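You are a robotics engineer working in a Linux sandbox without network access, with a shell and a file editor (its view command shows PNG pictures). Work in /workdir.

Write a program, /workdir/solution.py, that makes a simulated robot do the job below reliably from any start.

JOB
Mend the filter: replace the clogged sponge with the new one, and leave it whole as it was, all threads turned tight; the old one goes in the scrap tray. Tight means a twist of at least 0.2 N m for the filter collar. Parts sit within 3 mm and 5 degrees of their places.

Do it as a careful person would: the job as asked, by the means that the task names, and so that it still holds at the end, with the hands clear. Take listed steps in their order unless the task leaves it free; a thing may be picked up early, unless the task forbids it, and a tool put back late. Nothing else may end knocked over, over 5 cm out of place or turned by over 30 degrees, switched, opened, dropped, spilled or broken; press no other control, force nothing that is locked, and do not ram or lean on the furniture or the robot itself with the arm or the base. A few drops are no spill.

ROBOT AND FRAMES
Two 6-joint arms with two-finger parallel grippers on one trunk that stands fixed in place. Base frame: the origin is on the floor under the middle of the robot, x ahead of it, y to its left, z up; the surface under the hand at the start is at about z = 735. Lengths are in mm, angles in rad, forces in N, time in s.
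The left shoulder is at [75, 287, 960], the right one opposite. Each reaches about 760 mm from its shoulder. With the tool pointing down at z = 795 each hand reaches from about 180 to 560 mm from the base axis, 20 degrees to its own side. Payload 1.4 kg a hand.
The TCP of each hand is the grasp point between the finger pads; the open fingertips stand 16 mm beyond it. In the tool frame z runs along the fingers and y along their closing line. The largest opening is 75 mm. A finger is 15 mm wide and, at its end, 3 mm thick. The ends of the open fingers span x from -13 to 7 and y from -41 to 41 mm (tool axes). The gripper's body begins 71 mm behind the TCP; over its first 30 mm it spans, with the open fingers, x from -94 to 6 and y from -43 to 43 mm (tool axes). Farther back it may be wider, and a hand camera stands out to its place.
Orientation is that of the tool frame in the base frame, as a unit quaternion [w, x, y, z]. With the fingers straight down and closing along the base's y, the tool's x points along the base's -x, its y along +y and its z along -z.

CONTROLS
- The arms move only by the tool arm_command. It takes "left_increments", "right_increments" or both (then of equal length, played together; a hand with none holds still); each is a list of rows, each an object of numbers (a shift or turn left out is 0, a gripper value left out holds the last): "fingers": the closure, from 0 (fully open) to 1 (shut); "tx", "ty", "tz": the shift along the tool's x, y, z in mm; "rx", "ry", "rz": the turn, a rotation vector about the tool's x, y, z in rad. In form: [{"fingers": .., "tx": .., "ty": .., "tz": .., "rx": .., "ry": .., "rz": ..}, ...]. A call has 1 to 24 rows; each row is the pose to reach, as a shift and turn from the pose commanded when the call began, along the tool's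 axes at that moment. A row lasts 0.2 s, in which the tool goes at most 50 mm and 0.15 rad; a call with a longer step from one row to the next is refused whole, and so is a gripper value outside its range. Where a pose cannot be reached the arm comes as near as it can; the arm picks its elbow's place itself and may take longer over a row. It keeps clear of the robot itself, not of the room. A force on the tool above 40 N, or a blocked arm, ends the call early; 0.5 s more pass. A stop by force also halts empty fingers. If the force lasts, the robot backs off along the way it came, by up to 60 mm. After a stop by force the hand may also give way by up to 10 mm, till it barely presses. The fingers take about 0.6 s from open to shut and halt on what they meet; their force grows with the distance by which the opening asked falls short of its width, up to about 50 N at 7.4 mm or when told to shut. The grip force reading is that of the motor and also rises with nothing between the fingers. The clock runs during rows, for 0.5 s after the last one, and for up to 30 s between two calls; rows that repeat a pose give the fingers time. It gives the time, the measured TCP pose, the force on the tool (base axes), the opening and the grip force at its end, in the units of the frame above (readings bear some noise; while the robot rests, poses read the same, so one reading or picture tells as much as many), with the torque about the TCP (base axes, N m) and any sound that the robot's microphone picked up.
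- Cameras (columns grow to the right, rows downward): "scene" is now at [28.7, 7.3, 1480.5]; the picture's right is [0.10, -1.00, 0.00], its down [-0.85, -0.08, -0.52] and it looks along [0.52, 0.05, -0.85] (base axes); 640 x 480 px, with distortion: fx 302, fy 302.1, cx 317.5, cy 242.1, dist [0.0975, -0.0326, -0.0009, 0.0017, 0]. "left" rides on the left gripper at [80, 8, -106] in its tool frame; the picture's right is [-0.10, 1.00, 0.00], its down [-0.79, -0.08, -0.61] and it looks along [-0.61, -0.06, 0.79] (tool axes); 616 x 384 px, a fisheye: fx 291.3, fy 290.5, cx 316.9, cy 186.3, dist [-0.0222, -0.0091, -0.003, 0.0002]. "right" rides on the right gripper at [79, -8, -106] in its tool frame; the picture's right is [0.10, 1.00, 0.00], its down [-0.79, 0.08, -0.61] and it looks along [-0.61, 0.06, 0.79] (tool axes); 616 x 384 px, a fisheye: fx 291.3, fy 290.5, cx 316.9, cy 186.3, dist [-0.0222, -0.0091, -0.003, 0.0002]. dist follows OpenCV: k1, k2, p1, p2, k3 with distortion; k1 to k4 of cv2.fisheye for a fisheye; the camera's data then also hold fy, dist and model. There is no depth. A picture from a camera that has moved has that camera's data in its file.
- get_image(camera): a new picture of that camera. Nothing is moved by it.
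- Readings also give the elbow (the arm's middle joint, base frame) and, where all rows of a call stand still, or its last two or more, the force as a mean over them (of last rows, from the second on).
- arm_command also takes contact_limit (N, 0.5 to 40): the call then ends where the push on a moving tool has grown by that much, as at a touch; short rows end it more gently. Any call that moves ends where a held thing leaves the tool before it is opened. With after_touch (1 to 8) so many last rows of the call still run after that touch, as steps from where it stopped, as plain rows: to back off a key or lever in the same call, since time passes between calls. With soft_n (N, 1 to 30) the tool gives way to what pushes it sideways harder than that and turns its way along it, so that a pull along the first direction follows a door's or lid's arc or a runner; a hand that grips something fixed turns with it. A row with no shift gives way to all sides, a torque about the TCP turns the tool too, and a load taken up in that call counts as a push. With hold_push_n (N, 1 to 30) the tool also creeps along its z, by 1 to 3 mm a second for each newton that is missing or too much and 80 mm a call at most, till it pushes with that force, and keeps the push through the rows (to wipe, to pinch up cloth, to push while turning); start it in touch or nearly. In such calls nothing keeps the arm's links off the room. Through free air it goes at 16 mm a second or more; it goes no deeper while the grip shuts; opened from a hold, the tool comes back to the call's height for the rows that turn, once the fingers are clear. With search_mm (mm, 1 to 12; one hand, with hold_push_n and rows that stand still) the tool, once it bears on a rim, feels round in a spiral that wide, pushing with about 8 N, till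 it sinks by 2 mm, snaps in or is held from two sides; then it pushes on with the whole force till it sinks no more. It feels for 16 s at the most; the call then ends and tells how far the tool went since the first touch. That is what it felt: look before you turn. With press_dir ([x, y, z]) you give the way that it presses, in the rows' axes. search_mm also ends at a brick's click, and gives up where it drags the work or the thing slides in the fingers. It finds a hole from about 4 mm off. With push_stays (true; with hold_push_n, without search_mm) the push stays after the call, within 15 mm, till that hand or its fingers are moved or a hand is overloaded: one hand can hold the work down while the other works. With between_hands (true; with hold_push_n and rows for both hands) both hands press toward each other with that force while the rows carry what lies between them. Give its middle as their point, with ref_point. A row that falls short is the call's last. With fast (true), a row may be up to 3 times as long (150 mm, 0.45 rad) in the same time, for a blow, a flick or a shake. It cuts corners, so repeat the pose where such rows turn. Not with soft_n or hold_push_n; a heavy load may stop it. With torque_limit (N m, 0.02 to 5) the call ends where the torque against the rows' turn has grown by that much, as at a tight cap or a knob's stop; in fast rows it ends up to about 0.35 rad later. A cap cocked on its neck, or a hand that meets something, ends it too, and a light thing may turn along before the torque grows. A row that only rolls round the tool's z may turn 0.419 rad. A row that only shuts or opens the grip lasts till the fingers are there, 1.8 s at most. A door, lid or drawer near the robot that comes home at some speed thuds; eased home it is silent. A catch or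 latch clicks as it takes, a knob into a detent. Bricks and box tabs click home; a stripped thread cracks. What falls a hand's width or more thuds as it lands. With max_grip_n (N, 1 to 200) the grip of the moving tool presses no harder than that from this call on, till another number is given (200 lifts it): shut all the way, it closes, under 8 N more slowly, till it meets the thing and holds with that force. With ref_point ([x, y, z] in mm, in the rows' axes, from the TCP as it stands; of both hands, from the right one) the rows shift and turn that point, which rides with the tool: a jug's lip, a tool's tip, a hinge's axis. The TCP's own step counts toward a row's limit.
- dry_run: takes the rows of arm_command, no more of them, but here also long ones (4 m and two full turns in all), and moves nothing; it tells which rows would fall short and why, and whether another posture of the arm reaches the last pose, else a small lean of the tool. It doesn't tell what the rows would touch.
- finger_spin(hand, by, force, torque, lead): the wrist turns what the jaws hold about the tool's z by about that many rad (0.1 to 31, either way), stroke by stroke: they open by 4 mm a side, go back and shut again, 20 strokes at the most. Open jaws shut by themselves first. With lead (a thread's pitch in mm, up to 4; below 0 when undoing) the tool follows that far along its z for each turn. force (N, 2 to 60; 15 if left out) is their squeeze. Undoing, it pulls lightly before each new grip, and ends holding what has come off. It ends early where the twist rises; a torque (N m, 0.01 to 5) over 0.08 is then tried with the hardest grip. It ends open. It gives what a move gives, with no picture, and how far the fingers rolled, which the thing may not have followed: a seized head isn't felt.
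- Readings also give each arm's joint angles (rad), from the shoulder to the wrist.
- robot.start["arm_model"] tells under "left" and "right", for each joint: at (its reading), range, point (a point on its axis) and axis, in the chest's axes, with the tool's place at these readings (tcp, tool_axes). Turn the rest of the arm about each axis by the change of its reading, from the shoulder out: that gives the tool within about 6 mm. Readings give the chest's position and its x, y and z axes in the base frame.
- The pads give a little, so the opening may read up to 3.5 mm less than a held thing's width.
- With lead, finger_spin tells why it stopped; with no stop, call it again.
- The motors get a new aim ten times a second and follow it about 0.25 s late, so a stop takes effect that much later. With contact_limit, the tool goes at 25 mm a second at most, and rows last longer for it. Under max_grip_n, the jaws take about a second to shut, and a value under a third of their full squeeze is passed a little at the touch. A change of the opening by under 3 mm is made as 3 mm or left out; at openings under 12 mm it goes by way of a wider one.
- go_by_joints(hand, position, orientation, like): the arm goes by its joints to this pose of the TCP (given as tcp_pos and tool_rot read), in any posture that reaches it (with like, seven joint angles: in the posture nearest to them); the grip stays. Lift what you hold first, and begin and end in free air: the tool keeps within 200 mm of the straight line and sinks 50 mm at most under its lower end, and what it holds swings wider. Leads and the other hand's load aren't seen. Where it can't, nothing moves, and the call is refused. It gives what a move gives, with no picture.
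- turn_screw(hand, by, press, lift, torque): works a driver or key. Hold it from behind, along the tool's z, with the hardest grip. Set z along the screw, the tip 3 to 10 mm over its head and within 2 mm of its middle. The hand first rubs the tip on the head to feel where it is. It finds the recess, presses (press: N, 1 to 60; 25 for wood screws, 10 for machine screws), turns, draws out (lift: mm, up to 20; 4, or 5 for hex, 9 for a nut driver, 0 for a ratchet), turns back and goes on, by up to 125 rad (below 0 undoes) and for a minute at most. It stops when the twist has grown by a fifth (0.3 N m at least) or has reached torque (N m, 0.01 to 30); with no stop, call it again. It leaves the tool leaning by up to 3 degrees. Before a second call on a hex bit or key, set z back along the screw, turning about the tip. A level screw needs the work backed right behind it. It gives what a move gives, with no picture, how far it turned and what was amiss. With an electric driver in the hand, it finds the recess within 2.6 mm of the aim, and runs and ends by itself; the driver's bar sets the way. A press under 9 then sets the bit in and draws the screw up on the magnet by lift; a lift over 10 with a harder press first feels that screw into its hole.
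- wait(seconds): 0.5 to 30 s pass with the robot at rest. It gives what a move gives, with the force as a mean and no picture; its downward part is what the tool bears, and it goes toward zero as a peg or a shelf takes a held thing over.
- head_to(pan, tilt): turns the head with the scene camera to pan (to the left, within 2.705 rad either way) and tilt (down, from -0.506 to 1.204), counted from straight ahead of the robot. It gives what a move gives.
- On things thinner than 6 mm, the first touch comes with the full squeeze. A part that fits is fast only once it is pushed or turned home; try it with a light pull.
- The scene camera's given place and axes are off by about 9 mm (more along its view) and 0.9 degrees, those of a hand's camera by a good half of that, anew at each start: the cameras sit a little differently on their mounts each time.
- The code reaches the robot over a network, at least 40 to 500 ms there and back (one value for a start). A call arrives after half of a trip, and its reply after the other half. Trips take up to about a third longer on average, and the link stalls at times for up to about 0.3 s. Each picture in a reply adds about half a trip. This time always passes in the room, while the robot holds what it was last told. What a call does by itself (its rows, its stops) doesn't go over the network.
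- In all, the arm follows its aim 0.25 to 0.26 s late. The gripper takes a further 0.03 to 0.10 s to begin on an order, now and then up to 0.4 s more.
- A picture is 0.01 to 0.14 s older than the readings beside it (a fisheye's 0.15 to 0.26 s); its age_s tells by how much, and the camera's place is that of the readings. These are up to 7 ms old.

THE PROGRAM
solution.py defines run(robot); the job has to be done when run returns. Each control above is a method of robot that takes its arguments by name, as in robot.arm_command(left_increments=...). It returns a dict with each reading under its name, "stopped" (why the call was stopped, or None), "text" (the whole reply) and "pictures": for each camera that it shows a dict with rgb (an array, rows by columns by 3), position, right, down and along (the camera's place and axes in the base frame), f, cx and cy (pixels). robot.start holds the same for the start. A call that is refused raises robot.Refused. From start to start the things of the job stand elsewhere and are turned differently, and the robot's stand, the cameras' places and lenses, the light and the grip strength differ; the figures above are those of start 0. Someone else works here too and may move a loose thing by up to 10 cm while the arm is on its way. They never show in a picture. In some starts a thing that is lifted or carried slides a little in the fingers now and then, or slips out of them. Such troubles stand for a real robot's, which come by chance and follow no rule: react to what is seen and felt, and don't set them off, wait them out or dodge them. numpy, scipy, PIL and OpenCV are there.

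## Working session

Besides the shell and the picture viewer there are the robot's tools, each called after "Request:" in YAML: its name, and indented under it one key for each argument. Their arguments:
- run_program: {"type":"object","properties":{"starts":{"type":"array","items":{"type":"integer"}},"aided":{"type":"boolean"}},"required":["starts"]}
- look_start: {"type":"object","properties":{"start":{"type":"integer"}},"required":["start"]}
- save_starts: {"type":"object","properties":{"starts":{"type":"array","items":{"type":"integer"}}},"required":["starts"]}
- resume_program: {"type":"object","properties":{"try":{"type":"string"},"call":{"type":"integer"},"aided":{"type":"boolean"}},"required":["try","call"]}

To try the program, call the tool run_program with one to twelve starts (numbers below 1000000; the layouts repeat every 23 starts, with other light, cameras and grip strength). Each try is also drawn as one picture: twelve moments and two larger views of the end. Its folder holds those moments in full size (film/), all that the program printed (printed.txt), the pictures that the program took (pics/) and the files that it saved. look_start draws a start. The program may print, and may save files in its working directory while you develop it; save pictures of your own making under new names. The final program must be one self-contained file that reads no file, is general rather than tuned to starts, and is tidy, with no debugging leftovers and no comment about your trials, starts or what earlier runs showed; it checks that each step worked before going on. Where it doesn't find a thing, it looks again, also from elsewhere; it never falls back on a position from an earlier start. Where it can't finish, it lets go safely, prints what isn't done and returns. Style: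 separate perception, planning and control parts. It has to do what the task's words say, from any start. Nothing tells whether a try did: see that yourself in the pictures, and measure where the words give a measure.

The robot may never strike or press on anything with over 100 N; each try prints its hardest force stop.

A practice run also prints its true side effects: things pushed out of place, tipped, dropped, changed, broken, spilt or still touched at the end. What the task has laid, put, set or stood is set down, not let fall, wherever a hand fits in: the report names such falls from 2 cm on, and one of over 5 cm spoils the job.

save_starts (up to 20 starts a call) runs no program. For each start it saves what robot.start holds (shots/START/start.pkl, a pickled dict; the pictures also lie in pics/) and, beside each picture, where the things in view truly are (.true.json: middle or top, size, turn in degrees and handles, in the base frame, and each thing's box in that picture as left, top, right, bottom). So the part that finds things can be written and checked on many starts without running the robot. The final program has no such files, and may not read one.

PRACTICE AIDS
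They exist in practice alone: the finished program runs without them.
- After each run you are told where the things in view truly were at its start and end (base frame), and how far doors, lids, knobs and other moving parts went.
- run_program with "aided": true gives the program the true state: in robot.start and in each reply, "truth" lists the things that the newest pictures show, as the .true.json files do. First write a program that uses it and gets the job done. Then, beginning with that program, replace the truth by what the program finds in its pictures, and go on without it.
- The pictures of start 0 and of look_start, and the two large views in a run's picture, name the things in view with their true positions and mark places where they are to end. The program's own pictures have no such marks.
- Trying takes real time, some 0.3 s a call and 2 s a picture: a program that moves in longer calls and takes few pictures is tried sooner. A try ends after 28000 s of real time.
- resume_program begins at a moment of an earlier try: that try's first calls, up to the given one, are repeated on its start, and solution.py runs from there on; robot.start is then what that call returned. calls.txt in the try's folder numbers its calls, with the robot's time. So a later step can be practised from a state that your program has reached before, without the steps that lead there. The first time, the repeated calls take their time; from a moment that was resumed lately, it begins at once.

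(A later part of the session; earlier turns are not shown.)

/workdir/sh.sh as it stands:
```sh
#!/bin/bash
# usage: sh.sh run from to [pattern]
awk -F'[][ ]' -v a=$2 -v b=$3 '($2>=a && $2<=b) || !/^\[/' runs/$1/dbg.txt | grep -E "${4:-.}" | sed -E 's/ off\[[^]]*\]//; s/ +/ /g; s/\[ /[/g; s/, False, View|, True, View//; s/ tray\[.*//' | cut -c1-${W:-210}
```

```bash
cd /workdir && W=200 ./sh.sh 027_start116 190 262; echo ...; W=200 ./sh.sh 027_start116 385 460
```

```text
[191 472s] = sight(left, clogged sponge, 135.00) ok Body([479.4 213.3 745.9]/[1.2 -0.4] m0.61 q0.78) -> [480.7 212.7 744.9] sh[7.6 -1.4] 
[191 472s] tray [480.6 212. 744. ]/[0. 0.] 0.76 
[191 472s] fit_new_sponge()
[191 472s] = transfer(new sponge, (0.25, 0.40, 0.10, 0.55, -0.05, 0.70, -0.20, 0.85, -0.32)) (left, [-3.5 0. 36. ]/[22.3 0. ])
[191 472s] inspect(left, new sponge)
[193 478s] = sight(left, new sponge, 135.00) ok Body([420.6 -123.8 743.4]/[0.2 -0.3] m0.96 q0.89) -> [414. -118.3 743.6] sh[0.9 4.3] 
[193 478s] = transfer(new sponge, (0.25, 0.40, 0.10, 0.55, -0.05, 0.70, -0.20, 0.85, -0.32)) (right, [-3.5 0. 36. ]/[22.3 0. ])
[193 478s] inspect(right, new sponge)
[196 490s] = sight(right, new sponge, 135.00) ok Body([422.1 -125.3 741.6]/[0.3 0.4] m0.95 q0.89) -> [414. -118.3 743.4] sh[8. -2.1] 
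[196 490s] take(right, new sponge, [-3.5 0. 36. ]/[22.3 0. ])
[198 494s] = sight(right, new sponge, 24.00) MISSED None -> [414. -118.3 743.4] sh[8. -2.1] 
[198 494s] = sight(right, new sponge, 135.00) ok Body([429.6 -177.6 745.2]/[-0.1 0.4] m0.91 q0.89) -> [429.2 -177.3 744.7] sh[8. -2.1] 
[198 494s] TROUBLE in take : the new sponge was moved
[198 494s] recover()
[200 500s] fit_new_sponge()
[200 500s] = transfer(new sponge, (0.25, 0.40, 0.10, 0.55, -0.05, 0.70, -0.20, 0.85, -0.32)) (right, [-3.5 0. 36. ]/[22.3 0. ])
[200 500s] inspect(right, new sponge)
[202 504s] = sight(right, new sponge, 135.00) ok Body([428.5 -180.5 743.3]/[0.1 0.5] m0.96 q0.89) -> [429.2 -177.3 743.6] sh[8.1 0.5] 
[202 504s] = transfer(new sponge, (0.25, 0.40, 0.10, 0.55, -0.05, 0.70, -0.20, 0.85, -0.32)) (right, [-3.5 0. 36. ]/[22.3 0. ])
[202 504s] take(right, new sponge, [-3.5 0. 36. ]/[22.3 0. ])
[204 508s] = sight(right, new sponge, 24.00) ok Body([430.3 -175.5 744.1]/[-0.1 0.2] m0.96 q0.89) -> [429.2 -177.3 744. ] sh[7.3 -1.2] 
[207 517s] = settle([425.9 -178.4 780. ]/[21.2 7. ], 1.50) err [0.8 0.1 -1. ] 0.005
[208 517s] = sight(right, new sponge, 6.00) ok Body([428.8 -175.4 743.6]/[-0.2 0.6] m0.96 q0.88) -> [428.5 -175.2 743.7] sh[7.3 -1.2] 
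[209 520s] TEXT ['stopped in row 2 (right hand): the held thing left the tool; the commanded pose is now the measured one']
[209 520s] = clasp(right, new sponge) r [426.6 -178.1 779.2] F[-1.2 -1. 0.7] T[5 -3 4] w54.4 g0.5
[211 523s] held new sponge w 54.4 q0.82 [-0.5 -0.3 0.6]/[-0.2 0.8] 
[211 523s] thread_on(right, [455. 64.8 784.2]/[0. 0.], 106, 35.00)
[213 529s] = sight(right, filter, 24.00) ok Body([447.7 74.4 747.2]/[-0.6 -0.6] m0.83 q0.85) -> [455. 64.8 745.7] sh[17. -8.2] 
[213 529s] held new sponge w 54.4 q0.81 [-0.3 -0.1 -0. ]/[0.4 0.6] 
[216 538s] = settle([453.5 63.5 907.7]/[16.6 15.4], 0.80) err [0.4 0.1 3.1] 0.003
[217 538s] = sight(right, filter, 6.00) ok Body([454.6 67.1 745.5]/[-0.3 0. ] m0.81 q0.86) -> [454.1 67.3 745. ] sh[17. -8.2] 
[217 538s] held new sponge w 54.4 q0.82 [6.1 0.1 6.1]/[-17.9 -0.3] 
[217 538s] TROUBLE in settle : the right hand can't reach its pose
[217 538s] recover()
[219 540s] held new sponge w 54.4 q0.82 [-0. 0.1 0.1]/[-0. -0.3] 
[219 540s] fit_new_sponge()
[219 540s] park(right)
[219 540s] set_down(right, [373.8 -84.2 744. ]/[0. 0.])
[221 546s] held new sponge w 54.4 q0.82 [0.3 -0. -0.1]/[-0.3 -0.1] 
[226 559s] = set_down r [370.1 -84.9 834.9] F[1.2 1.5 -1.4] T[3 -3 2] w74.9 g0.0 
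[227 559s] = sight(right, new sponge, 24.00) ok Body([368. -86.2 744.4]/[0.5 0.3] m0.96 q0.89) -> [368.2 -86.2 744.3] sh[17. -8.2] 
[227 559s] = transfer(new sponge, (0.25, 0.40, 0.10, 0.55, -0.05, 0.70, -0.20, 0.85, -0.32)) (left, [-3.5 0. 36. ]/[14.2 0. ])
[227 559s] inspect(left, new sponge)
[230 571s] = sight(left, new sponge, 135.00) ok Body([361.3 -83.6 743.8]/[-0.2 0.3] m0.95 q0.89) -> [368.2 -86.2 743.9] sh[7.8 1.6] 
[230 571s] = transfer(new sponge, (0.25, 0.40, 0.10, 0.55, -0.05, 0.70, -0.20, 0.85, -0.32)) (left, [-3.5 0. 36. ]/[14.2 0. ])
[230 571s] take(left, new sponge, [-3.5 0. 36. ]/[14.2 0. ])
[232 575s] = sight(left, new sponge, 24.00) ok Body([368.1 -85.8 746.3]/[0.2 0. ] m0.96 q0.89) -> [368.2 -86.2 745.7] sh[7.1 2. ] 
[236 586s] = settle([365.1 -84.5 781.7]/[12.5 -6.8], 1.50) err [1.5 -0.8 -0.1] 0.010
[237 586s] = sight(left, new sponge, 6.00) ok Body([366.1 -87.9 745.7]/[-0.4 -0. ] m0.96 q0.88) -> [366.3 -88.4 745.2] sh[7.1 2. ] 
[240 596s] = settle([363.3 -86.8 781.2]/[12.5 -6.8], 1.50) err [-0.5 0.8 -1.7] 0.003
[241 596s] = sight(left, new sponge, 6.00) ok Body([366.7 -88.4 745.4]/[0.3 -0.1] m0.96 q0.88) -> [367.1 -88.8 745.1] sh[7.1 2. ] 
[242 600s] TEXT ['stopped in row 2 (left hand): the held thing left the tool; the commanded pose is now the measured one']
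[242 600s] = clasp(left, new sponge) l [363.2 -86.6 779.5] F[-0.7 0.8 -0.1] T[0 1 3] w53.6 g1.2
[244 603s] held new sponge w 53.6 q0.82 [-0.2 -0.1 -0.2]/[-0.2 -0.4] 
[244 603s] thread_on(left, [454.1 67.3 785. ]/[0. 0.], 106, 35.00)
[246 608s] = sight(left, filter, 24.00) ok Body([455.8 68.7 743.6]/[0.2 -0.2] m0.83 q0.86) -> [454.1 67.3 743.7] sh[5.1 1.2] 
[246 608s] held new sponge w 53.3 q0.81 [-0.5 -0.3 0.1]/[0.1 -0.1] 
[249 617s] = settle([450.8 69.3 905.2]/[12.2 -7.2], 0.80) err [0.3 0.4 0.6] 0.009
[250 617s] = sight(left, filter, 6.00) ok Body([455.6 68.7 743.3]/[-0.4 0. ] m0.87 q0.87) -> [454.9 68.9 743.5] sh[5.1 1.2] 
[250 617s] held new sponge w 53.6 q0.80 [-0.1 -0.2 -0. ]/[0.1 -0.2] 
[253 627s] = settle([451.5 70.9 905. ]/[12.4 -7.3], 0.80) err [-0.5 -1.8 0.6] 0.003
[254 627s] = sight(left, filter, 6.00) ok Body([454.5 68.6 743.3]/[-0. 0.1] m0.85 q0.87) -> [454.4 69. 743.5] sh[5.1 1.2] 
[254 627s] held new sponge w 53.3 q0.80 [-0.2 -0.2 0.1]/[0.1 -0.1] 
[257 637s] = settle([451.2 70.9 904.9]/[12.4 -7.3], 0.80) err [-1.4 0.9 1.6] 0.004
[258 637s] = sight(left, filter, 6.00) ok Body([454. 68.4 743.6]/[0.1 0. ] m0.85 q0.87) -> [454.1 68.5 743.6] sh[5.1 1.2] 
[258 637s] held new sponge w 53.3 q0.80 [-0.1 -0.2 0. ]/[0.1 -0.1] 
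[260 642s] held new sponge w 53.3 q0.80 [-1.2 -0.3 -0.2]/[2.4 0.2] 
[260 642s] = load_height(left) 96.1 l [453. 69.6 874.4] F[1.9 -1. 0.8] T[-3 12 -5] w53.3 g0.5 
[262 648s] held new sponge w 53.3 q0.74 [-3. 0.4 4.3]/[4.5 -1.6] 
[262 648s] = load_height(left) 41.2 l [453. 68.9 815.1] F[0.5 -1.6 2.9] T[-1 12 0] w53.3 g1.2 
[262 648s] = thread_on l [453. 68.9 815.1] F[0.5 -1.6 2.9] T[-1 12 0] w53.3 g1.2 
...
[385 965s] = sight(left, lift tube, 135.00) ok Body([317.4 7.6 743.5]/[-3.2 4.5] m0.00 q0.74) -> [310.1 19.1 743.5] sh[1.4 9. ] 
[385 965s] = transfer(lift tube, (0.18, 0.30, 0.45)) (left, [-3.5 0. 72. ]/[16.9 0. ])
[385 965s] take(left, lift tube, [-3.5 0. 72. ]/[16.9 0. ])
[387 969s] = sight(left, lift tube, 24.00) ok Body([307.6 23. 745.6]/[0.4 0.7] m0.00 q0.76) -> [310.1 19.1 745.3] sh[3.5 3.8] 
[390 978s] = settle([307.8 21.7 817.3]/[11.3 -12.6], 1.50) err [-0.4 -1.1 0.4] 0.004
[391 978s] = sight(left, lift tube, 6.00) ok Body([309.1 17.7 745.2]/[0.3 0.4] m0.00 q0.70) -> [309.4 18.4 745. ] sh[3.5 3.8] 
[393 983s] = clasp(left, lift tube) l [307.6 21. 817.5] F[-0.3 0.5 1.3] T[2 5 -5] w21.2 g55.2
[395 987s] held lift tube w 21.2 q0.75 [-0.2 -0.1 0.5]/[-0.4 -0. ] 
[395 987s] thread_on(left, [459.3 66. 852. ]/[0. 0.], 122, 112)
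[397 992s] = sight(left, filter, 24.00) ok Body([460.3 67.6 743.8]/[-0.5 -0.1] m0.89 q0.76) -> [459.3 66. 743.8] sh[4.8 2.7] 
[397 992s] held lift tube w 21.2 q0.73 [-0.3 -0.3 -0.3]/[0.5 0.2] 
[400 1001s] = settle([457. 67.4 943. ]/[14.7 -8.6], 0.80) err [0.8 0.5 -0.2] 0.003
[401 1001s] = sight(left, filter, 6.00) ok Body([459.3 65.2 743.5]/[-0.3 -0.1] m0.88 q0.77) -> [458.4 65. 743.6] sh[4.8 2.7] 
[401 1001s] held lift tube w 21.2 q0.80 [-0.4 -0.2 0.4]/[-0.1 0.2] 
[404 1011s] = settle([456.6 66.1 942.5]/[14.6 -8.5], 0.80) err [-0.3 -0.6 0.6] 0.007
[405 1011s] = sight(left, filter, 6.00) ok Body([458.8 65.8 743.8]/[-0.2 -0. ] m0.88 q0.79) -> [458.4 65.8 743.9] sh[4.8 2.7] 
[405 1011s] held lift tube w 21.2 q0.79 [-0.2 -0.2 0.2]/[0.1 0. ] 
[408 1021s] = settle([456.6 66.8 942.5]/[14.7 -8.6], 0.80) err [-1.1 -0.2 -1.5] 0.010
[409 1021s] = sight(left, filter, 6.00) ok Body([458.9 64.9 743.9]/[-0.2 0.1] m0.87 q0.80) -> [458.4 65.2 743.9] sh[4.8 2.7] 
[409 1021s] held lift tube w 21.2 q0.80 [-0. -0.2 -0. ]/[0. 0.1] 
[411 1024s] held lift tube w 21.2 q0.81 [0. -0.1 -0. ]/[0. 0.1] 
[411 1024s] = load_height(left) 111.0 l [457.3 67.7 926.7] F[3.6 -2. 2. ] T[2 5 -5] w21.2 g55.8 
[411 1024s] = load_height(left) 111.0 l [457.3 67.7 926.7] F[3.6 -2. 2. ] T[2 5 -5] w21.2 g55.8 
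[411 1024s] = thread_on l [457.3 67.7 926.7] F[3.6 -2. 2. ] T[2 5 -5] w21.2 g55.8 
[412 1027s] = bear(list, [-0. -0. -8.]) l [456.8 68.4 925. ] F[-0.2 -0.1 5.5] T[-5 7 -3] w21.2 g55.7 
[413 1029s] = bear(list, [-0. -0. -14.]) l [456.8 68.7 924.1] F[-0.6 0. 11.9] T[-8 9 -2] w21.2 g55.5 
[414 1031s] TEXT ['heard: snap']
[414 1031s] = bear(list, [-0. -0. -20.]) l [456.3 68.9 922.1] F[-2.9 1.4 16.3] T[-19 -9 0] w21.2 g55.9 
[419 1039s] = sight(left, filter, 15.00) ok Body([457.6 66.2 744.1]/[0. 0.1] m0.88 q0.79) -> [457.7 66.5 744.1] sh[4.8 2.7] 
[419 1039s] level lift tube 114.25 m0.67 q0.66 [-1. 2.1 114.3] 
[419 1039s] TROUBLE in fit_tube : the lift tube isn't home
[419 1039s] recover()
[421 1042s] fit_tube()
[421 1042s] inspect(left, filter)
[423 1046s] = sight(left, filter, 135.00) ok Body([459.5 66. 741.8]/[-0.8 1.1] m0.79 q0.77) -> [457.7 66.5 742.2] sh[4.1 1.3] 
[425 1049s] = sight(left, filter, 24.00) ok Body([460.3 62.7 739.8]/[-0.9 1.6] m0.80 q0.74) -> [457.7 66.5 740.2] sh[4.7 1.7] 
[429 1060s] = settle([454.7 68.2 926.5]/[14.6 -8.6], 1.50) err [1.9 1.1 2.5] 0.008
[430 1060s] = sight(left, filter, 6.00) ok Body([458.3 63.6 742. ]/[-0.4 1. ] m0.77 q0.65) -> [457.1 66.4 742.3] sh[4.7 1.7] 
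[433 1070s] = settle([454.1 68.2 928.6]/[14.6 -8.6], 1.50) err [-0.9 -1.1 2.2] 0.004
[434 1070s] = sight(left, filter, 6.00) ok Body([458. 64.2 739.8]/[-0.6 1.1] m0.78 q0.66) -> [456.4 66.9 740.2] sh[4.7 1.7] 
[435 1072s] = clasp(left, lift tube) l [453.4 69. 930.9] F[1.2 -0.7 2.2] T[-9 14 -6] w21.2 g55.9
[436 1074s] = bear(list, [-0. -0. -8.]) l [453.1 69.4 929.8] F[1.8 0.6 9.9] T[-11 16 -6] w21.2 g56.5 
[437 1076s] = bear(list, [-0. -0. -14.]) l [452.9 69.8 929. ] F[2.9 -1.7 16.6] T[-9 15 -2] w21.2 g56.9 
[438 1078s] = bear(list, [-0. -0. -20.]) l [452.1 69.6 927.4] F[1.4 0.9 21.2] T[-13 5 -9] w21.2 g55.9 
[439 1079s] = bear(list, [-0. -0. -26.]) l [450.8 71.1 925.3] F[1.3 0.9 26.7] T[-9 2 -1] w21.2 g55.6 
[440 1081s] = bear(list, [-0. -0. -32.]) l [449.8 71.7 920.5] F[2. -0.2 30.1] T[-13 -5 -1] w21.2 g56.0 
[441 1083s] TEXT ['stopped in row 3 (left hand): the arm was blocked; the commanded pose is now the measured one']
[441 1083s] TROUBLE in bear : stopped in row 3 (left hand): the arm was blocked; the commanded pose is now the measured one
[443 1086s] lifts_foot(left, lift tube, [-3.5 0. 72. ]/[16.9 0. ])
[446 1092s] = lifts_foot l [446.7 73. 931.3] F[-0.4 0.9 5.1] T[-12 -12 1] w21.2 g55.7 
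[450 1097s] = sight(left, filter, 15.00) ok Body([444.5 73.8 745. ]/[0.3 -0.6] m0.83 q0.74) -> [445.6 72.1 744.8] sh[4.7 1.7] 
[450 1097s] level lift tube 109.12 m0.70 q0.81 [0.7 0.8 109.1] 
[450 1097s] free_hands()
[450 1097s] withdraw()
```

```bash
cd /workdir && W=200 ./sh.sh 027_start117 0 55; echo; W=200 ./sh.sh 027_start136 0 30
```

```text
[0 0s] find_filter()
[6 12s] = spot(View, filter) True Body([344.6 -95.3 746.7]/[-1.4 0.8] m0.72 q0.79) -> [345.9 -95.7 744. ]/[0. 0.]
[6 12s] = spot(View, new sponge) True Body([456.7 -275.3 742.6]/[0.2 0.3] m0.92 q0.89) -> [455.8 -274.8 744. ]/[0. 0.]
[6 12s] tray [481.7 123.7 744. ]/[0. 0.] 0.80 
[6 12s] remove_tube()
[6 12s] pull_tube()
[6 12s] inspect(right, filter)
[8 19s] = sight(right, filter, 135.00) ok Body([334.1 -80.8 741.9]/[0.9 -0.8] m0.81 q0.85) -> [345.9 -95.7 744. ] sh[5.3 -8.3] 
[8 19s] inspect(left, filter)
[11 29s] = sight(left, filter, 135.00) ok Body([335. -83.5 744.6]/[0.6 0.6] m0.76 q0.83) -> [345.9 -95.7 744. ] sh[6.6 -16.8] 
[11 29s] = tug(list) (left, [-49.5 2.2 25.3]/[23.3 -1.1], [345.9 -95.7 852. ]/[0. 0.], [-3.5 0. 72. ]/[10.3 0. ])
[11 29s] press_foot(left, [-49.5 2.2 25.3]/[23.3 -1.1])
[13 37s] = sight(left, filter, 30.00) ok Body([345.7 -97.5 748.6]/[-0.2 0.9] m0.77 q0.80) -> [345.9 -95.7 745.6] sh[7.5 -12. ] 
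[15 40s] = sight(left, filter, 20.00) ok Body([344.6 -95.7 745.5]/[0.3 0.1] m0.80 q0.78) -> [345.9 -95.7 744.7] sh[8.1 -11.6] 
[18 47s] = settle([294.4 -93.4 790. ]/[23.3 -1.1], 1.50) err [-0.6 0.7 0.4] 0.002
[19 47s] = sight(left, filter) ok Body([345.2 -95.8 744.5]/[0.1 0.2] m0.79 q0.74) -> [345.9 -95.7 744.3] sh[8.7 -12. ] 
[22 55s] = settle([296.4 -93.5 771.6]/[23.3 -1.1], 1.50, 3.00) err [2.1 -2.1 5.5] 0.013
[23 57s] = press_foot l [297.1 -95. 774.2] F[-0.2 -0.6 15.6] T[6 -14 0] w0.0 g39.2 
[25 62s] = sight(right, filter, 24.00) ok Body([342.5 -93. 744.5]/[0.1 0.1] m0.75 q0.81) -> [345.9 -95.7 744.1] sh[8. -12.] 
[28 69s] = settle([344.1 -98.7 924.1]/[5.4 8.7], 1.50) err [-0.5 0.6 -1.1] 0.005
[29 69s] = sight(right, filter, 6.00) ok Body([346.1 -95.3 744. ]/[0.1 0.1] m0.73 q0.78) -> [346.2 -95.1 744. ] sh[8. -12.] 
[30 71s] = clasp(right, lift tube) r [344. -98.3 923. ] F[-0.1 -0.4 0.5] T[-2 17 -4] w21.1 g54.0
[31 74s] two r [344.5 -98.7 924.7] F[-0.4 -0.2 -14.7] T[2 -11 1] w21.1 g53.6 l [297.2 -95. 774.3] F[0.5 0.9 16.8] T[1 -7 0] w0.0 g39.6 
[32 76s] TEXT ['heard: pop']
[32 76s] two r [357.1 -88.6 964.8] F[-0.7 0.9 1. ] T[1 3 -2] w21.1 g54.1 l [297.1 -95.1 774.1] F[-1.1 -0.4 17.5] T[-7 -9 0] w0.0 g39.0 
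[36 81s] held lift tube w 21.1 q0.81 [-2.1 0.5 1.7]/[1.8 -0.3] 
[36 81s] park(right)
[37 84s] TEXT ["stopped in row 6 (left hand): the arm was blocked (arm near the robot's body); the commanded pose is now the measured one"]
[37 84s] TROUBLE in park : stopped in row 6 (left hand): the arm was blocked (arm near the robot's body); the commanded pose is now the measured one
[37 84s] recover()
[40 86s] held lift tube w 21.1 q0.81 [-0.1 0.4 0. ]/[0. -0.3] 
[42 95s] remove_tube()
[42 95s] park(right)
[44 102s] set_down(right, [272.2 46.8 744. ]/[0. 0.])
[46 108s] held lift tube w 21.1 q0.77 [0.3 0.5 -0.6]/[0.2 -0.3] 
[51 118s] = set_down r [268.6 39.1 862.3] F[2.1 1.5 -0.7] T[2 0 2] w50.2 g0.1 
[52 118s] = sight(right, lift tube, 24.00) ok Body([271.8 46.3 747.7]/[-0.6 -2.1] m0.00 q0.71) -> [273. 47.3 745.5] sh[8. -12.] 
[52 118s] remove_collar()
[52 118s] = strokes((left, right)) (right, [-3.5 0. 19. ]/[14.2 0. ], -1.13, 2.37)
[52 118s] inspect(right, filter)
[54 122s] = sight(right, filter, 135.00) ok Body([352. -95.8 743.8]/[-0. -0.3] m0.82 q0.84) -> [346.2 -95.1 743.8] sh[2.3 -10.7] 
[54 122s] = strokes(list) (right, [-3.5 0. 19. ]/[14.2 0. ], -1.13, 2.37)

[0 0s] find_filter()
[6 12s] = spot(View, filter) True Body([353.1 -77.4 743.5]/[-0.3 -0.6] m0.69 q0.79) -> [352.8 -77.3 744. ]/[0. 0.]
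[6 12s] = spot(View, new sponge) True Body([503.3 -146.8 739.9]/[-1.5 0.2] m0.93 q0.89) -> [500.5 -145.9 744. ]/[0. 0.]
[6 12s] tray [453.6 209.7 744. ]/[0. 0.] 0.81 
[6 12s] remove_tube()
[6 12s] pull_tube()
[6 12s] inspect(right, filter)
[8 19s] = sight(right, filter, 135.00) ok Body([347.5 -90. 741. ]/[-0.3 0.5] m0.76 q0.81) -> [352.8 -77.3 743.9] sh[8.8 9.6] 
[8 19s] inspect(left, filter)
[11 29s] = sight(left, filter, 135.00) ok Body([334.2 -96.2 743.7]/[2.3 2. ] m0.64 q0.83) -> [352.8 -77.3 744. ] sh[1.7 3.4] 
[11 29s] = tug(list) (left, [-46.7 17.5 24.3]/[29.4 5.6], [352.8 -77.3 852. ]/[0. 0.], [-3.5 0. 72. ]/[10.3 0. ])
[11 29s] press_foot(left, [-46.7 17.5 24.3]/[29.4 5.6])
[12 36s] TEXT ["left hand out of reach, approached as far as the arm can: row 10 (row 10: the arm would meet the robot's body; short by 7.0 mm and 0.052 rad)"]
[12 36s] TROUBLE in press_foot : a pose was out of reach
[12 36s] recover()
[14 41s] remove_tube()
[14 41s] pull_tube()
[14 41s] inspect(left, filter)
[16 45s] = sight(left, filter, 135.00) ok Body([350.8 -77.8 744.3]/[0.4 0.2] m0.78 q0.83) -> [352.8 -77.3 744.1] sh[1.8 3.3] 
[16 45s] inspect(right, filter)
[19 55s] = sight(right, filter, 135.00) ok Body([352.5 -77.8 743.1]/[0. 0.3] m0.79 q0.82) -> [352.8 -77.3 743.6] sh[8.3 8.2] 
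[19 55s] = tug(list) (left, [-4.7 51.2 23.1]/[-15.3 -32.6], [352.8 -77.3 851.6]/[0. 0.], [-3.5 0. 72. ]/[10.3 0. ])
[20 63s] press_foot(left, [-4.7 51.2 23.1]/[-15.3 -32.6])
[22 67s] = sight(left, filter, 30.00) ok Body([349.3 -78.5 740.5]/[1.4 -0.9] m0.79 q0.78) -> [352.8 -77.3 743.4] sh[6.8 6.6] 
[24 70s] = sight(left, filter, 20.00) ok Body([351.9 -79.1 744.2]/[0.2 -0.1] m0.73 q0.72) -> [352.8 -77.3 744. ] sh[7. 8.6] 
[27 77s] = settle([347.7 -24.2 787.2]/[-15.3 -32.6], 1.50) err [0. 0.1 -0.5] 0.006
[28 77s] = sight(left, filter) ok Body([354.2 -75.6 744.3]/[0.2 -0. ] m0.66 q0.66) -> [352.8 -77.3 744.1] sh[5.1 7.1] 
```

```bash
cd /workdir && W=200 ./sh.sh 027_start118 288 345; echo; W=200 ./sh.sh 027_start120 290 340
```

```text
[288 617s] fit_tube()
[288 617s] = transfer(lift tube, (0.18, 0.30, 0.45)) (right, [-3.5 0. 72. ]/[10.3 0. ])
[288 617s] inspect(right, lift tube)
[290 622s] = sight(right, lift tube, 135.00) ok Body([266.2 29.1 743.4]/[-0.9 -1.1] m0.00 q0.74) -> [266.8 27.3 743.6] sh[-22.2 -9.5] 
[290 622s] = transfer(lift tube, (0.18, 0.30, 0.45)) (right, [-3.5 0. 72. ]/[10.3 0. ])
[290 622s] take(right, lift tube, [-3.5 0. 72. ]/[10.3 0. ])
[292 625s] = sight(right, lift tube, 24.00) ok Body([267.5 29.4 744.8]/[-1.7 -3.4] m0.00 q0.73) -> [266.8 27.3 744.5] sh[-21.3 -8.4] 
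[294 629s] = settle([264.9 24.3 816.5]/[5.5 8.7], 1.50) err [0.7 -0.1 0.9] 0.005
[295 629s] = sight(right, lift tube, 6.00) ok Body([264.8 26.7 745.7]/[-0.4 -0.7] m0.00 q0.71) -> [264.9 26.5 745.3] sh[-21.3 -8.4] 
[296 632s] = settle([263. 23.5 817.3]/[5.5 8.7], 1.50) err [0.3 -0.3 -0. ] 0.006
[297 632s] = sight(right, lift tube, 6.00) ok Body([264.7 26. 745.3]/[-0.3 -0.2] m0.00 q0.75) -> [264.6 26.1 745.1] sh[-21.3 -8.4] 
[299 636s] = clasp(right, lift tube) r [263.6 23.8 817.2] F[-1.6 -2.3 0. ] T[0 0 -3] w20.0 g51.1
[301 639s] held lift tube w 20.0 q0.81 [0.5 0.2 -0. ]/[-0.1 0.2] 
[301 639s] thread_on(right, [352.5 -116.8 851.9]/[0. 0.], 122, 112)
[303 643s] = sight(right, filter, 24.00) ok Body([358.3 -118.1 743.9]/[0.2 -0.1] m0.88 q0.79) -> [352.5 -116.8 743.9] sh[-27.3 -6.7] 
[303 643s] held lift tube w 20.0 q0.80 [-0.7 0.1 0.3]/[0.3 0.1] 
[306 650s] = settle([350.4 -118.2 942.7]/[9. 5.7], 0.80) err [1.7 1.1 -1.5] 0.005
[307 650s] = sight(right, filter, 6.00) ok Body([352. -115.8 743.8]/[0.2 -0.1] m0.91 q0.79) -> [352.3 -116.2 743.8] sh[-27.3 -6.7] 
[307 650s] held lift tube w 20.0 q0.80 [-0.1 0.1 0. ]/[0. 0.1] 
[309 655s] = settle([350.2 -117.5 942.6]/[9. 5.7], 0.80) err [0.2 -0.4 0.7] 0.007
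[310 655s] = sight(right, filter, 6.00) ok Body([352.2 -116.3 744. ]/[0.1 -0.1] m0.91 q0.80) -> [352.1 -116.7 744. ] sh[-27.3 -6.7] 
[310 655s] held lift tube w 20.0 q0.81 [-0.2 0.1 -2. ]/[-0.1 0.2] 
[312 658s] held lift tube w 20.0 q0.82 [0. 0.1 -0.1]/[0.1 0.1] 
[312 658s] = load_height(right) 122.5 r [352.3 -117.1 940.3] F[2.8 2. 9.6] T[-7 3 2] w20.0 g51.1 
[314 664s] held lift tube w 20.0 q0.82 [-0.1 0.1 0.1]/[-0. 0.1] 
[314 664s] = load_height(right) 122.9 r [351.5 -117.2 940.6] F[0.8 0.3 1.6] T[-4 -2 3] w20.0 g50.9 
[316 669s] held lift tube w 20.0 q0.82 [0. 0.1 -0.1]/[0.1 0.1] 
[316 669s] = load_height(right) 122.8 r [351. -116.2 940.6] F[0.7 -0.8 3.1] T[-7 -1 6] w20.0 g50.7 
[316 669s] TROUBLE in thread_on : the lift tube catches on the post
[316 669s] recover()
[318 671s] held lift tube w 20.0 q0.81 [-0. 0.1 0. ]/[-0. 0.1] 
[319 673s] fit_tube()
[319 673s] thread_on(right, [352.1 -116.7 852. ]/[0. 0.], 122, 112)
[321 674s] = sight(right, filter, 24.00) ok Body([351.9 -116.4 743.8]/[-0.2 -0.1] m0.90 q0.78) -> [352.1 -116.7 743.8] sh[-26.5 -6.8] 
[321 674s] held lift tube w 20.0 q0.81 [0.3 0.1 -0.2]/[-0. 0.2] 
[324 681s] = settle([350. -118.1 944.9]/[9. 5.7], 0.80) err [-2.8 0. -0.4] 0.005
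[325 681s] = sight(right, filter, 6.00) ok Body([352.5 -116.7 743.8]/[0. -0.3] m0.89 q0.82) -> [352.3 -117.4 743.8] sh[-26.5 -6.8] 
[325 681s] held lift tube w 20.0 q0.81 [-0.4 0. 0.4]/[-0.1 0.2] 
[328 688s] = settle([350.6 -118.5 944.5]/[9. 5.6], 0.80) err [0.3 0.1 -0.3] 0.004
[329 688s] = sight(right, filter, 6.00) ok Body([352.5 -117.2 744. ]/[0.2 -0.1] m0.92 q0.81) -> [352.6 -117.4 744. ] sh[-26.5 -6.8] 
[329 688s] held lift tube w 20.0 q0.82 [0.1 0.1 -0.1]/[0.1 0.2] 
[331 691s] held lift tube w 20.0 q0.82 [-0.2 0. 0.3]/[-0.1 0.2] 
[331 691s] = load_height(right) 112.0 r [350.1 -118.2 929.5] F[-1. 0.5 -0.4] T[-4 2 -3] w20.0 g51.0 
[331 691s] = load_height(right) 112.0 r [350.1 -118.2 929.5] F[-1. 0.5 -0.4] T[-4 2 -3] w20.0 g51.0 
[331 691s] = thread_on r [350.1 -118.2 929.5] F[-1. 0.5 -0.4] T[-4 2 -3] w20.0 g51.0 
[332 693s] = bear(list, [-0. -0. -8.]) r [349.8 -118.5 927.1] F[0.1 0.9 7.2] T[-7 -5 -4] w20.0 g51.2 
[333 695s] = bear(list, [-0. -0. -14.]) r [349.6 -118.6 926.6] F[0.5 1.1 12.6] T[-6 -2 -5] w20.0 g50.9 
[334 696s] = bear(list, [-0. -0. -20.]) r [349.3 -118.7 926.3] F[-2.7 0.2 17.4] T[-2 -11 -3] w20.0 g50.3 
[335 697s] = bear(list, [-0. -0. -26.]) r [348.2 -119. 924.9] F[-0.7 0.1 23.8] T[-3 -12 -3] w20.0 g50.9 
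[336 699s] TEXT ['heard: snap']
[336 699s] = bear(list, [-0. -0. -32.]) r [347.2 -119.2 919.8] F[-1.3 0.5 26.1] T[-9 -23 5] w20.0 g50.9 
[341 704s] = sight(right, filter, 15.00) ok Body([352. -118.6 743.9]/[0. -0.2] m0.92 q0.82) -> [351.9 -119.1 743.9] sh[-26.5 -6.8] 
[341 704s] level lift tube 108.56 m0.78 q0.84 [-0.7 0.9 108.6] 
[341 704s] free_hands()
[341 704s] withdraw()

[291 626s] = sight(right, lift tube, 24.00) ok Body([331.3 -42.1 743.9]/[-2.8 -3.1] m0.00 q0.73) -> [329.2 -46.2 743.8] sh[6.7 10.5] 
[294 633s] = settle([326.7 -48.6 815.8]/[7.5 7. ], 1.50) err [0.3 0.3 1.2] 0.003
[295 633s] = sight(right, lift tube, 6.00) ok Body([331.3 -42.6 744.3]/[-2.7 -3.2] m0.00 q0.63) -> [328.8 -45.7 744. ] sh[6.7 10.5] 
[297 637s] = clasp(right, lift tube) r [326.9 -48.3 816.7] F[-1. -0.3 0.7] T[-2 0 -4] w21.2 g58.5
[299 640s] held lift tube w 21.2 q0.74 [-3.4 0.4 1. ]/[-0.1 -0.1] 
[299 640s] thread_on(right, [246.2 -167.3 851.8]/[0. 0.], 122, 112)
[301 643s] = sight(right, filter, 24.00) ok Body([246.1 -172.2 743.8]/[-0.1 -0.7] m0.89 q0.78) -> [246.2 -167.3 743.8] sh[6.9 18.1] 
[301 643s] held lift tube w 21.2 q0.76 [-0.6 0.4 0.5]/[-0. -0.2] 
[304 651s] = settle([247.1 -166.7 942. ]/[8.1 5.8], 0.80) err [-0.2 0.4 -0.1] 0.004
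[305 651s] = sight(right, filter, 6.00) ok Body([246.7 -166. 743.7]/[-0.1 -0.4] m0.90 q0.82) -> [246.5 -167.2 743.7] sh[6.9 18.1] 
[305 651s] held lift tube w 21.2 q0.75 [-0.3 0.3 0.2]/[0.1 -0.2] 
[306 654s] = settle([247.6 -166.4 941.7]/[8.2 5.8], 0.80) err [-0. -0. 0.2] 0.004
[307 654s] = sight(right, filter, 6.00) ok Body([246.1 -167. 743.9]/[0.2 -0.2] m0.90 q0.81) -> [246.8 -167.3 743.9] sh[6.9 18.1] 
[307 654s] held lift tube w 21.2 q0.76 [0. 0.3 -0. ]/[0. -0.1] 
[309 657s] held lift tube w 21.2 q0.76 [-0. 0.3 0.1]/[0. -0.1] 
[309 657s] = load_height(right) 122.7 r [248.4 -167.1 937.6] F[0.4 1. 12. ] T[-6 16 -1] w21.2 g58.6 
[311 662s] held lift tube w 21.2 q0.75 [-0. 0.3 0. ]/[0. -0.1] 
[311 662s] = load_height(right) 123.0 r [247.2 -167. 937.8] F[0.9 -0.4 5.4] T[1 10 3] w21.2 g58.0 
[313 668s] held lift tube w 21.2 q0.75 [-0. 0.3 -0. ]/[0. -0.1] 
[313 668s] = load_height(right) 122.9 r [247.3 -167.2 937.7] F[0.6 -1.2 5.7] T[-6 11 5] w21.2 g57.9 
[313 668s] TROUBLE in thread_on : the lift tube catches on the post
[313 668s] recover()
[315 669s] held lift tube w 21.2 q0.75 [0. 0.3 -0. ]/[0. -0.1] 
[316 672s] fit_tube()
[316 672s] thread_on(right, [246.8 -167.3 851.9]/[0. 0.], 122, 112)
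[318 673s] = sight(right, filter, 24.00) ok Body([246.3 -167.6 744.1]/[0.1 -0.1] m0.89 q0.78) -> [246.8 -167.3 744. ] sh[7.2 18.4] 
[318 673s] held lift tube w 21.2 q0.74 [0.2 0.4 -0.1]/[-0. -0.2] 
[319 676s] = settle([247.7 -166.7 942.2]/[8.2 5.8], 0.80) err [0.1 -0.4 0.1] 0.001
[320 676s] = sight(right, filter, 6.00) ok Body([247.3 -166.6 743.6]/[-0.1 -0.1] m0.91 q0.82) -> [247.1 -166.8 743.7] sh[7.2 18.4] 
[320 676s] held lift tube w 21.2 q0.75 [-0.2 0.3 0.1]/[0.1 -0.1] 
[321 679s] = settle([248.2 -166. 941.7]/[8.3 5.9], 0.80) err [0.2 0.2 -0.5] 0.004
[322 679s] = sight(right, filter, 6.00) ok Body([247. -166.9 743.9]/[0. -0.1] m0.93 q0.82) -> [247.1 -167.2 743.9] sh[7.2 18.4] 
[322 679s] held lift tube w 21.2 q0.76 [-0. 0.3 0. ]/[-0. -0.1] 
[324 682s] held lift tube w 21.2 q0.74 [-0.1 0.2 0.3]/[-0.1 -0.1] 
[324 682s] = load_height(right) 113.8 r [247.9 -165.8 928.4] F[0.8 0.3 0.8] T[-5 7 -1] w21.2 g58.2 
[324 682s] = load_height(right) 113.8 r [247.9 -165.8 928.4] F[0.8 0.3 0.8] T[-5 7 -1] w21.2 g58.2 
[324 682s] = thread_on r [247.9 -165.8 928.4] F[0.8 0.3 0.8] T[-5 7 -1] w21.2 g58.2 
[325 684s] = bear(list, [-0. -0. -8.]) r [246.7 -165.9 925.3] F[-0.2 0.1 1.8] T[-4 2 2] w21.2 g58.1 
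[326 685s] = bear(list, [-0. -0. -14.]) r [246.5 -166.2 924.6] F[-0.1 1.5 8.6] T[-9 5 -1] w21.2 g58.4 
[327 686s] = bear(list, [-0. -0. -20.]) r [246. -165.9 924.2] F[0.9 0. 15.6] T[-10 7 4] w21.2 g58.3 
[328 688s] = bear(list, [-0. -0. -26.]) r [246. -165.9 923.5] F[0.9 0.4 20.2] T[-6 8 1] w21.2 g58.1 
[329 689s] = bear(list, [-0. -0. -32.]) r [243.9 -167. 920.2] F[0.4 1.4 22.8] T[-1 5 0] w21.2 g58.9 
[330 691s] TEXT ['heard: snap']
[330 691s] = bear(list, [-0. -0. -38.]) r [244. -167.4 918.9] F[1.3 1. 29. ] T[-29 10 0] w21.2 g58.6 
[335 697s] = sight(right, filter, 15.00) ok Body([247.4 -167.9 744.5]/[-0.1 -0. ] m0.91 q0.81) -> [246.9 -168. 744.4] sh[7.2 18.4] 
[335 697s] level lift tube 108.58 m0.66 q0.81 [-0.8 1.3 108.6] 
[335 697s] free_hands()
[335 697s] withdraw()
```

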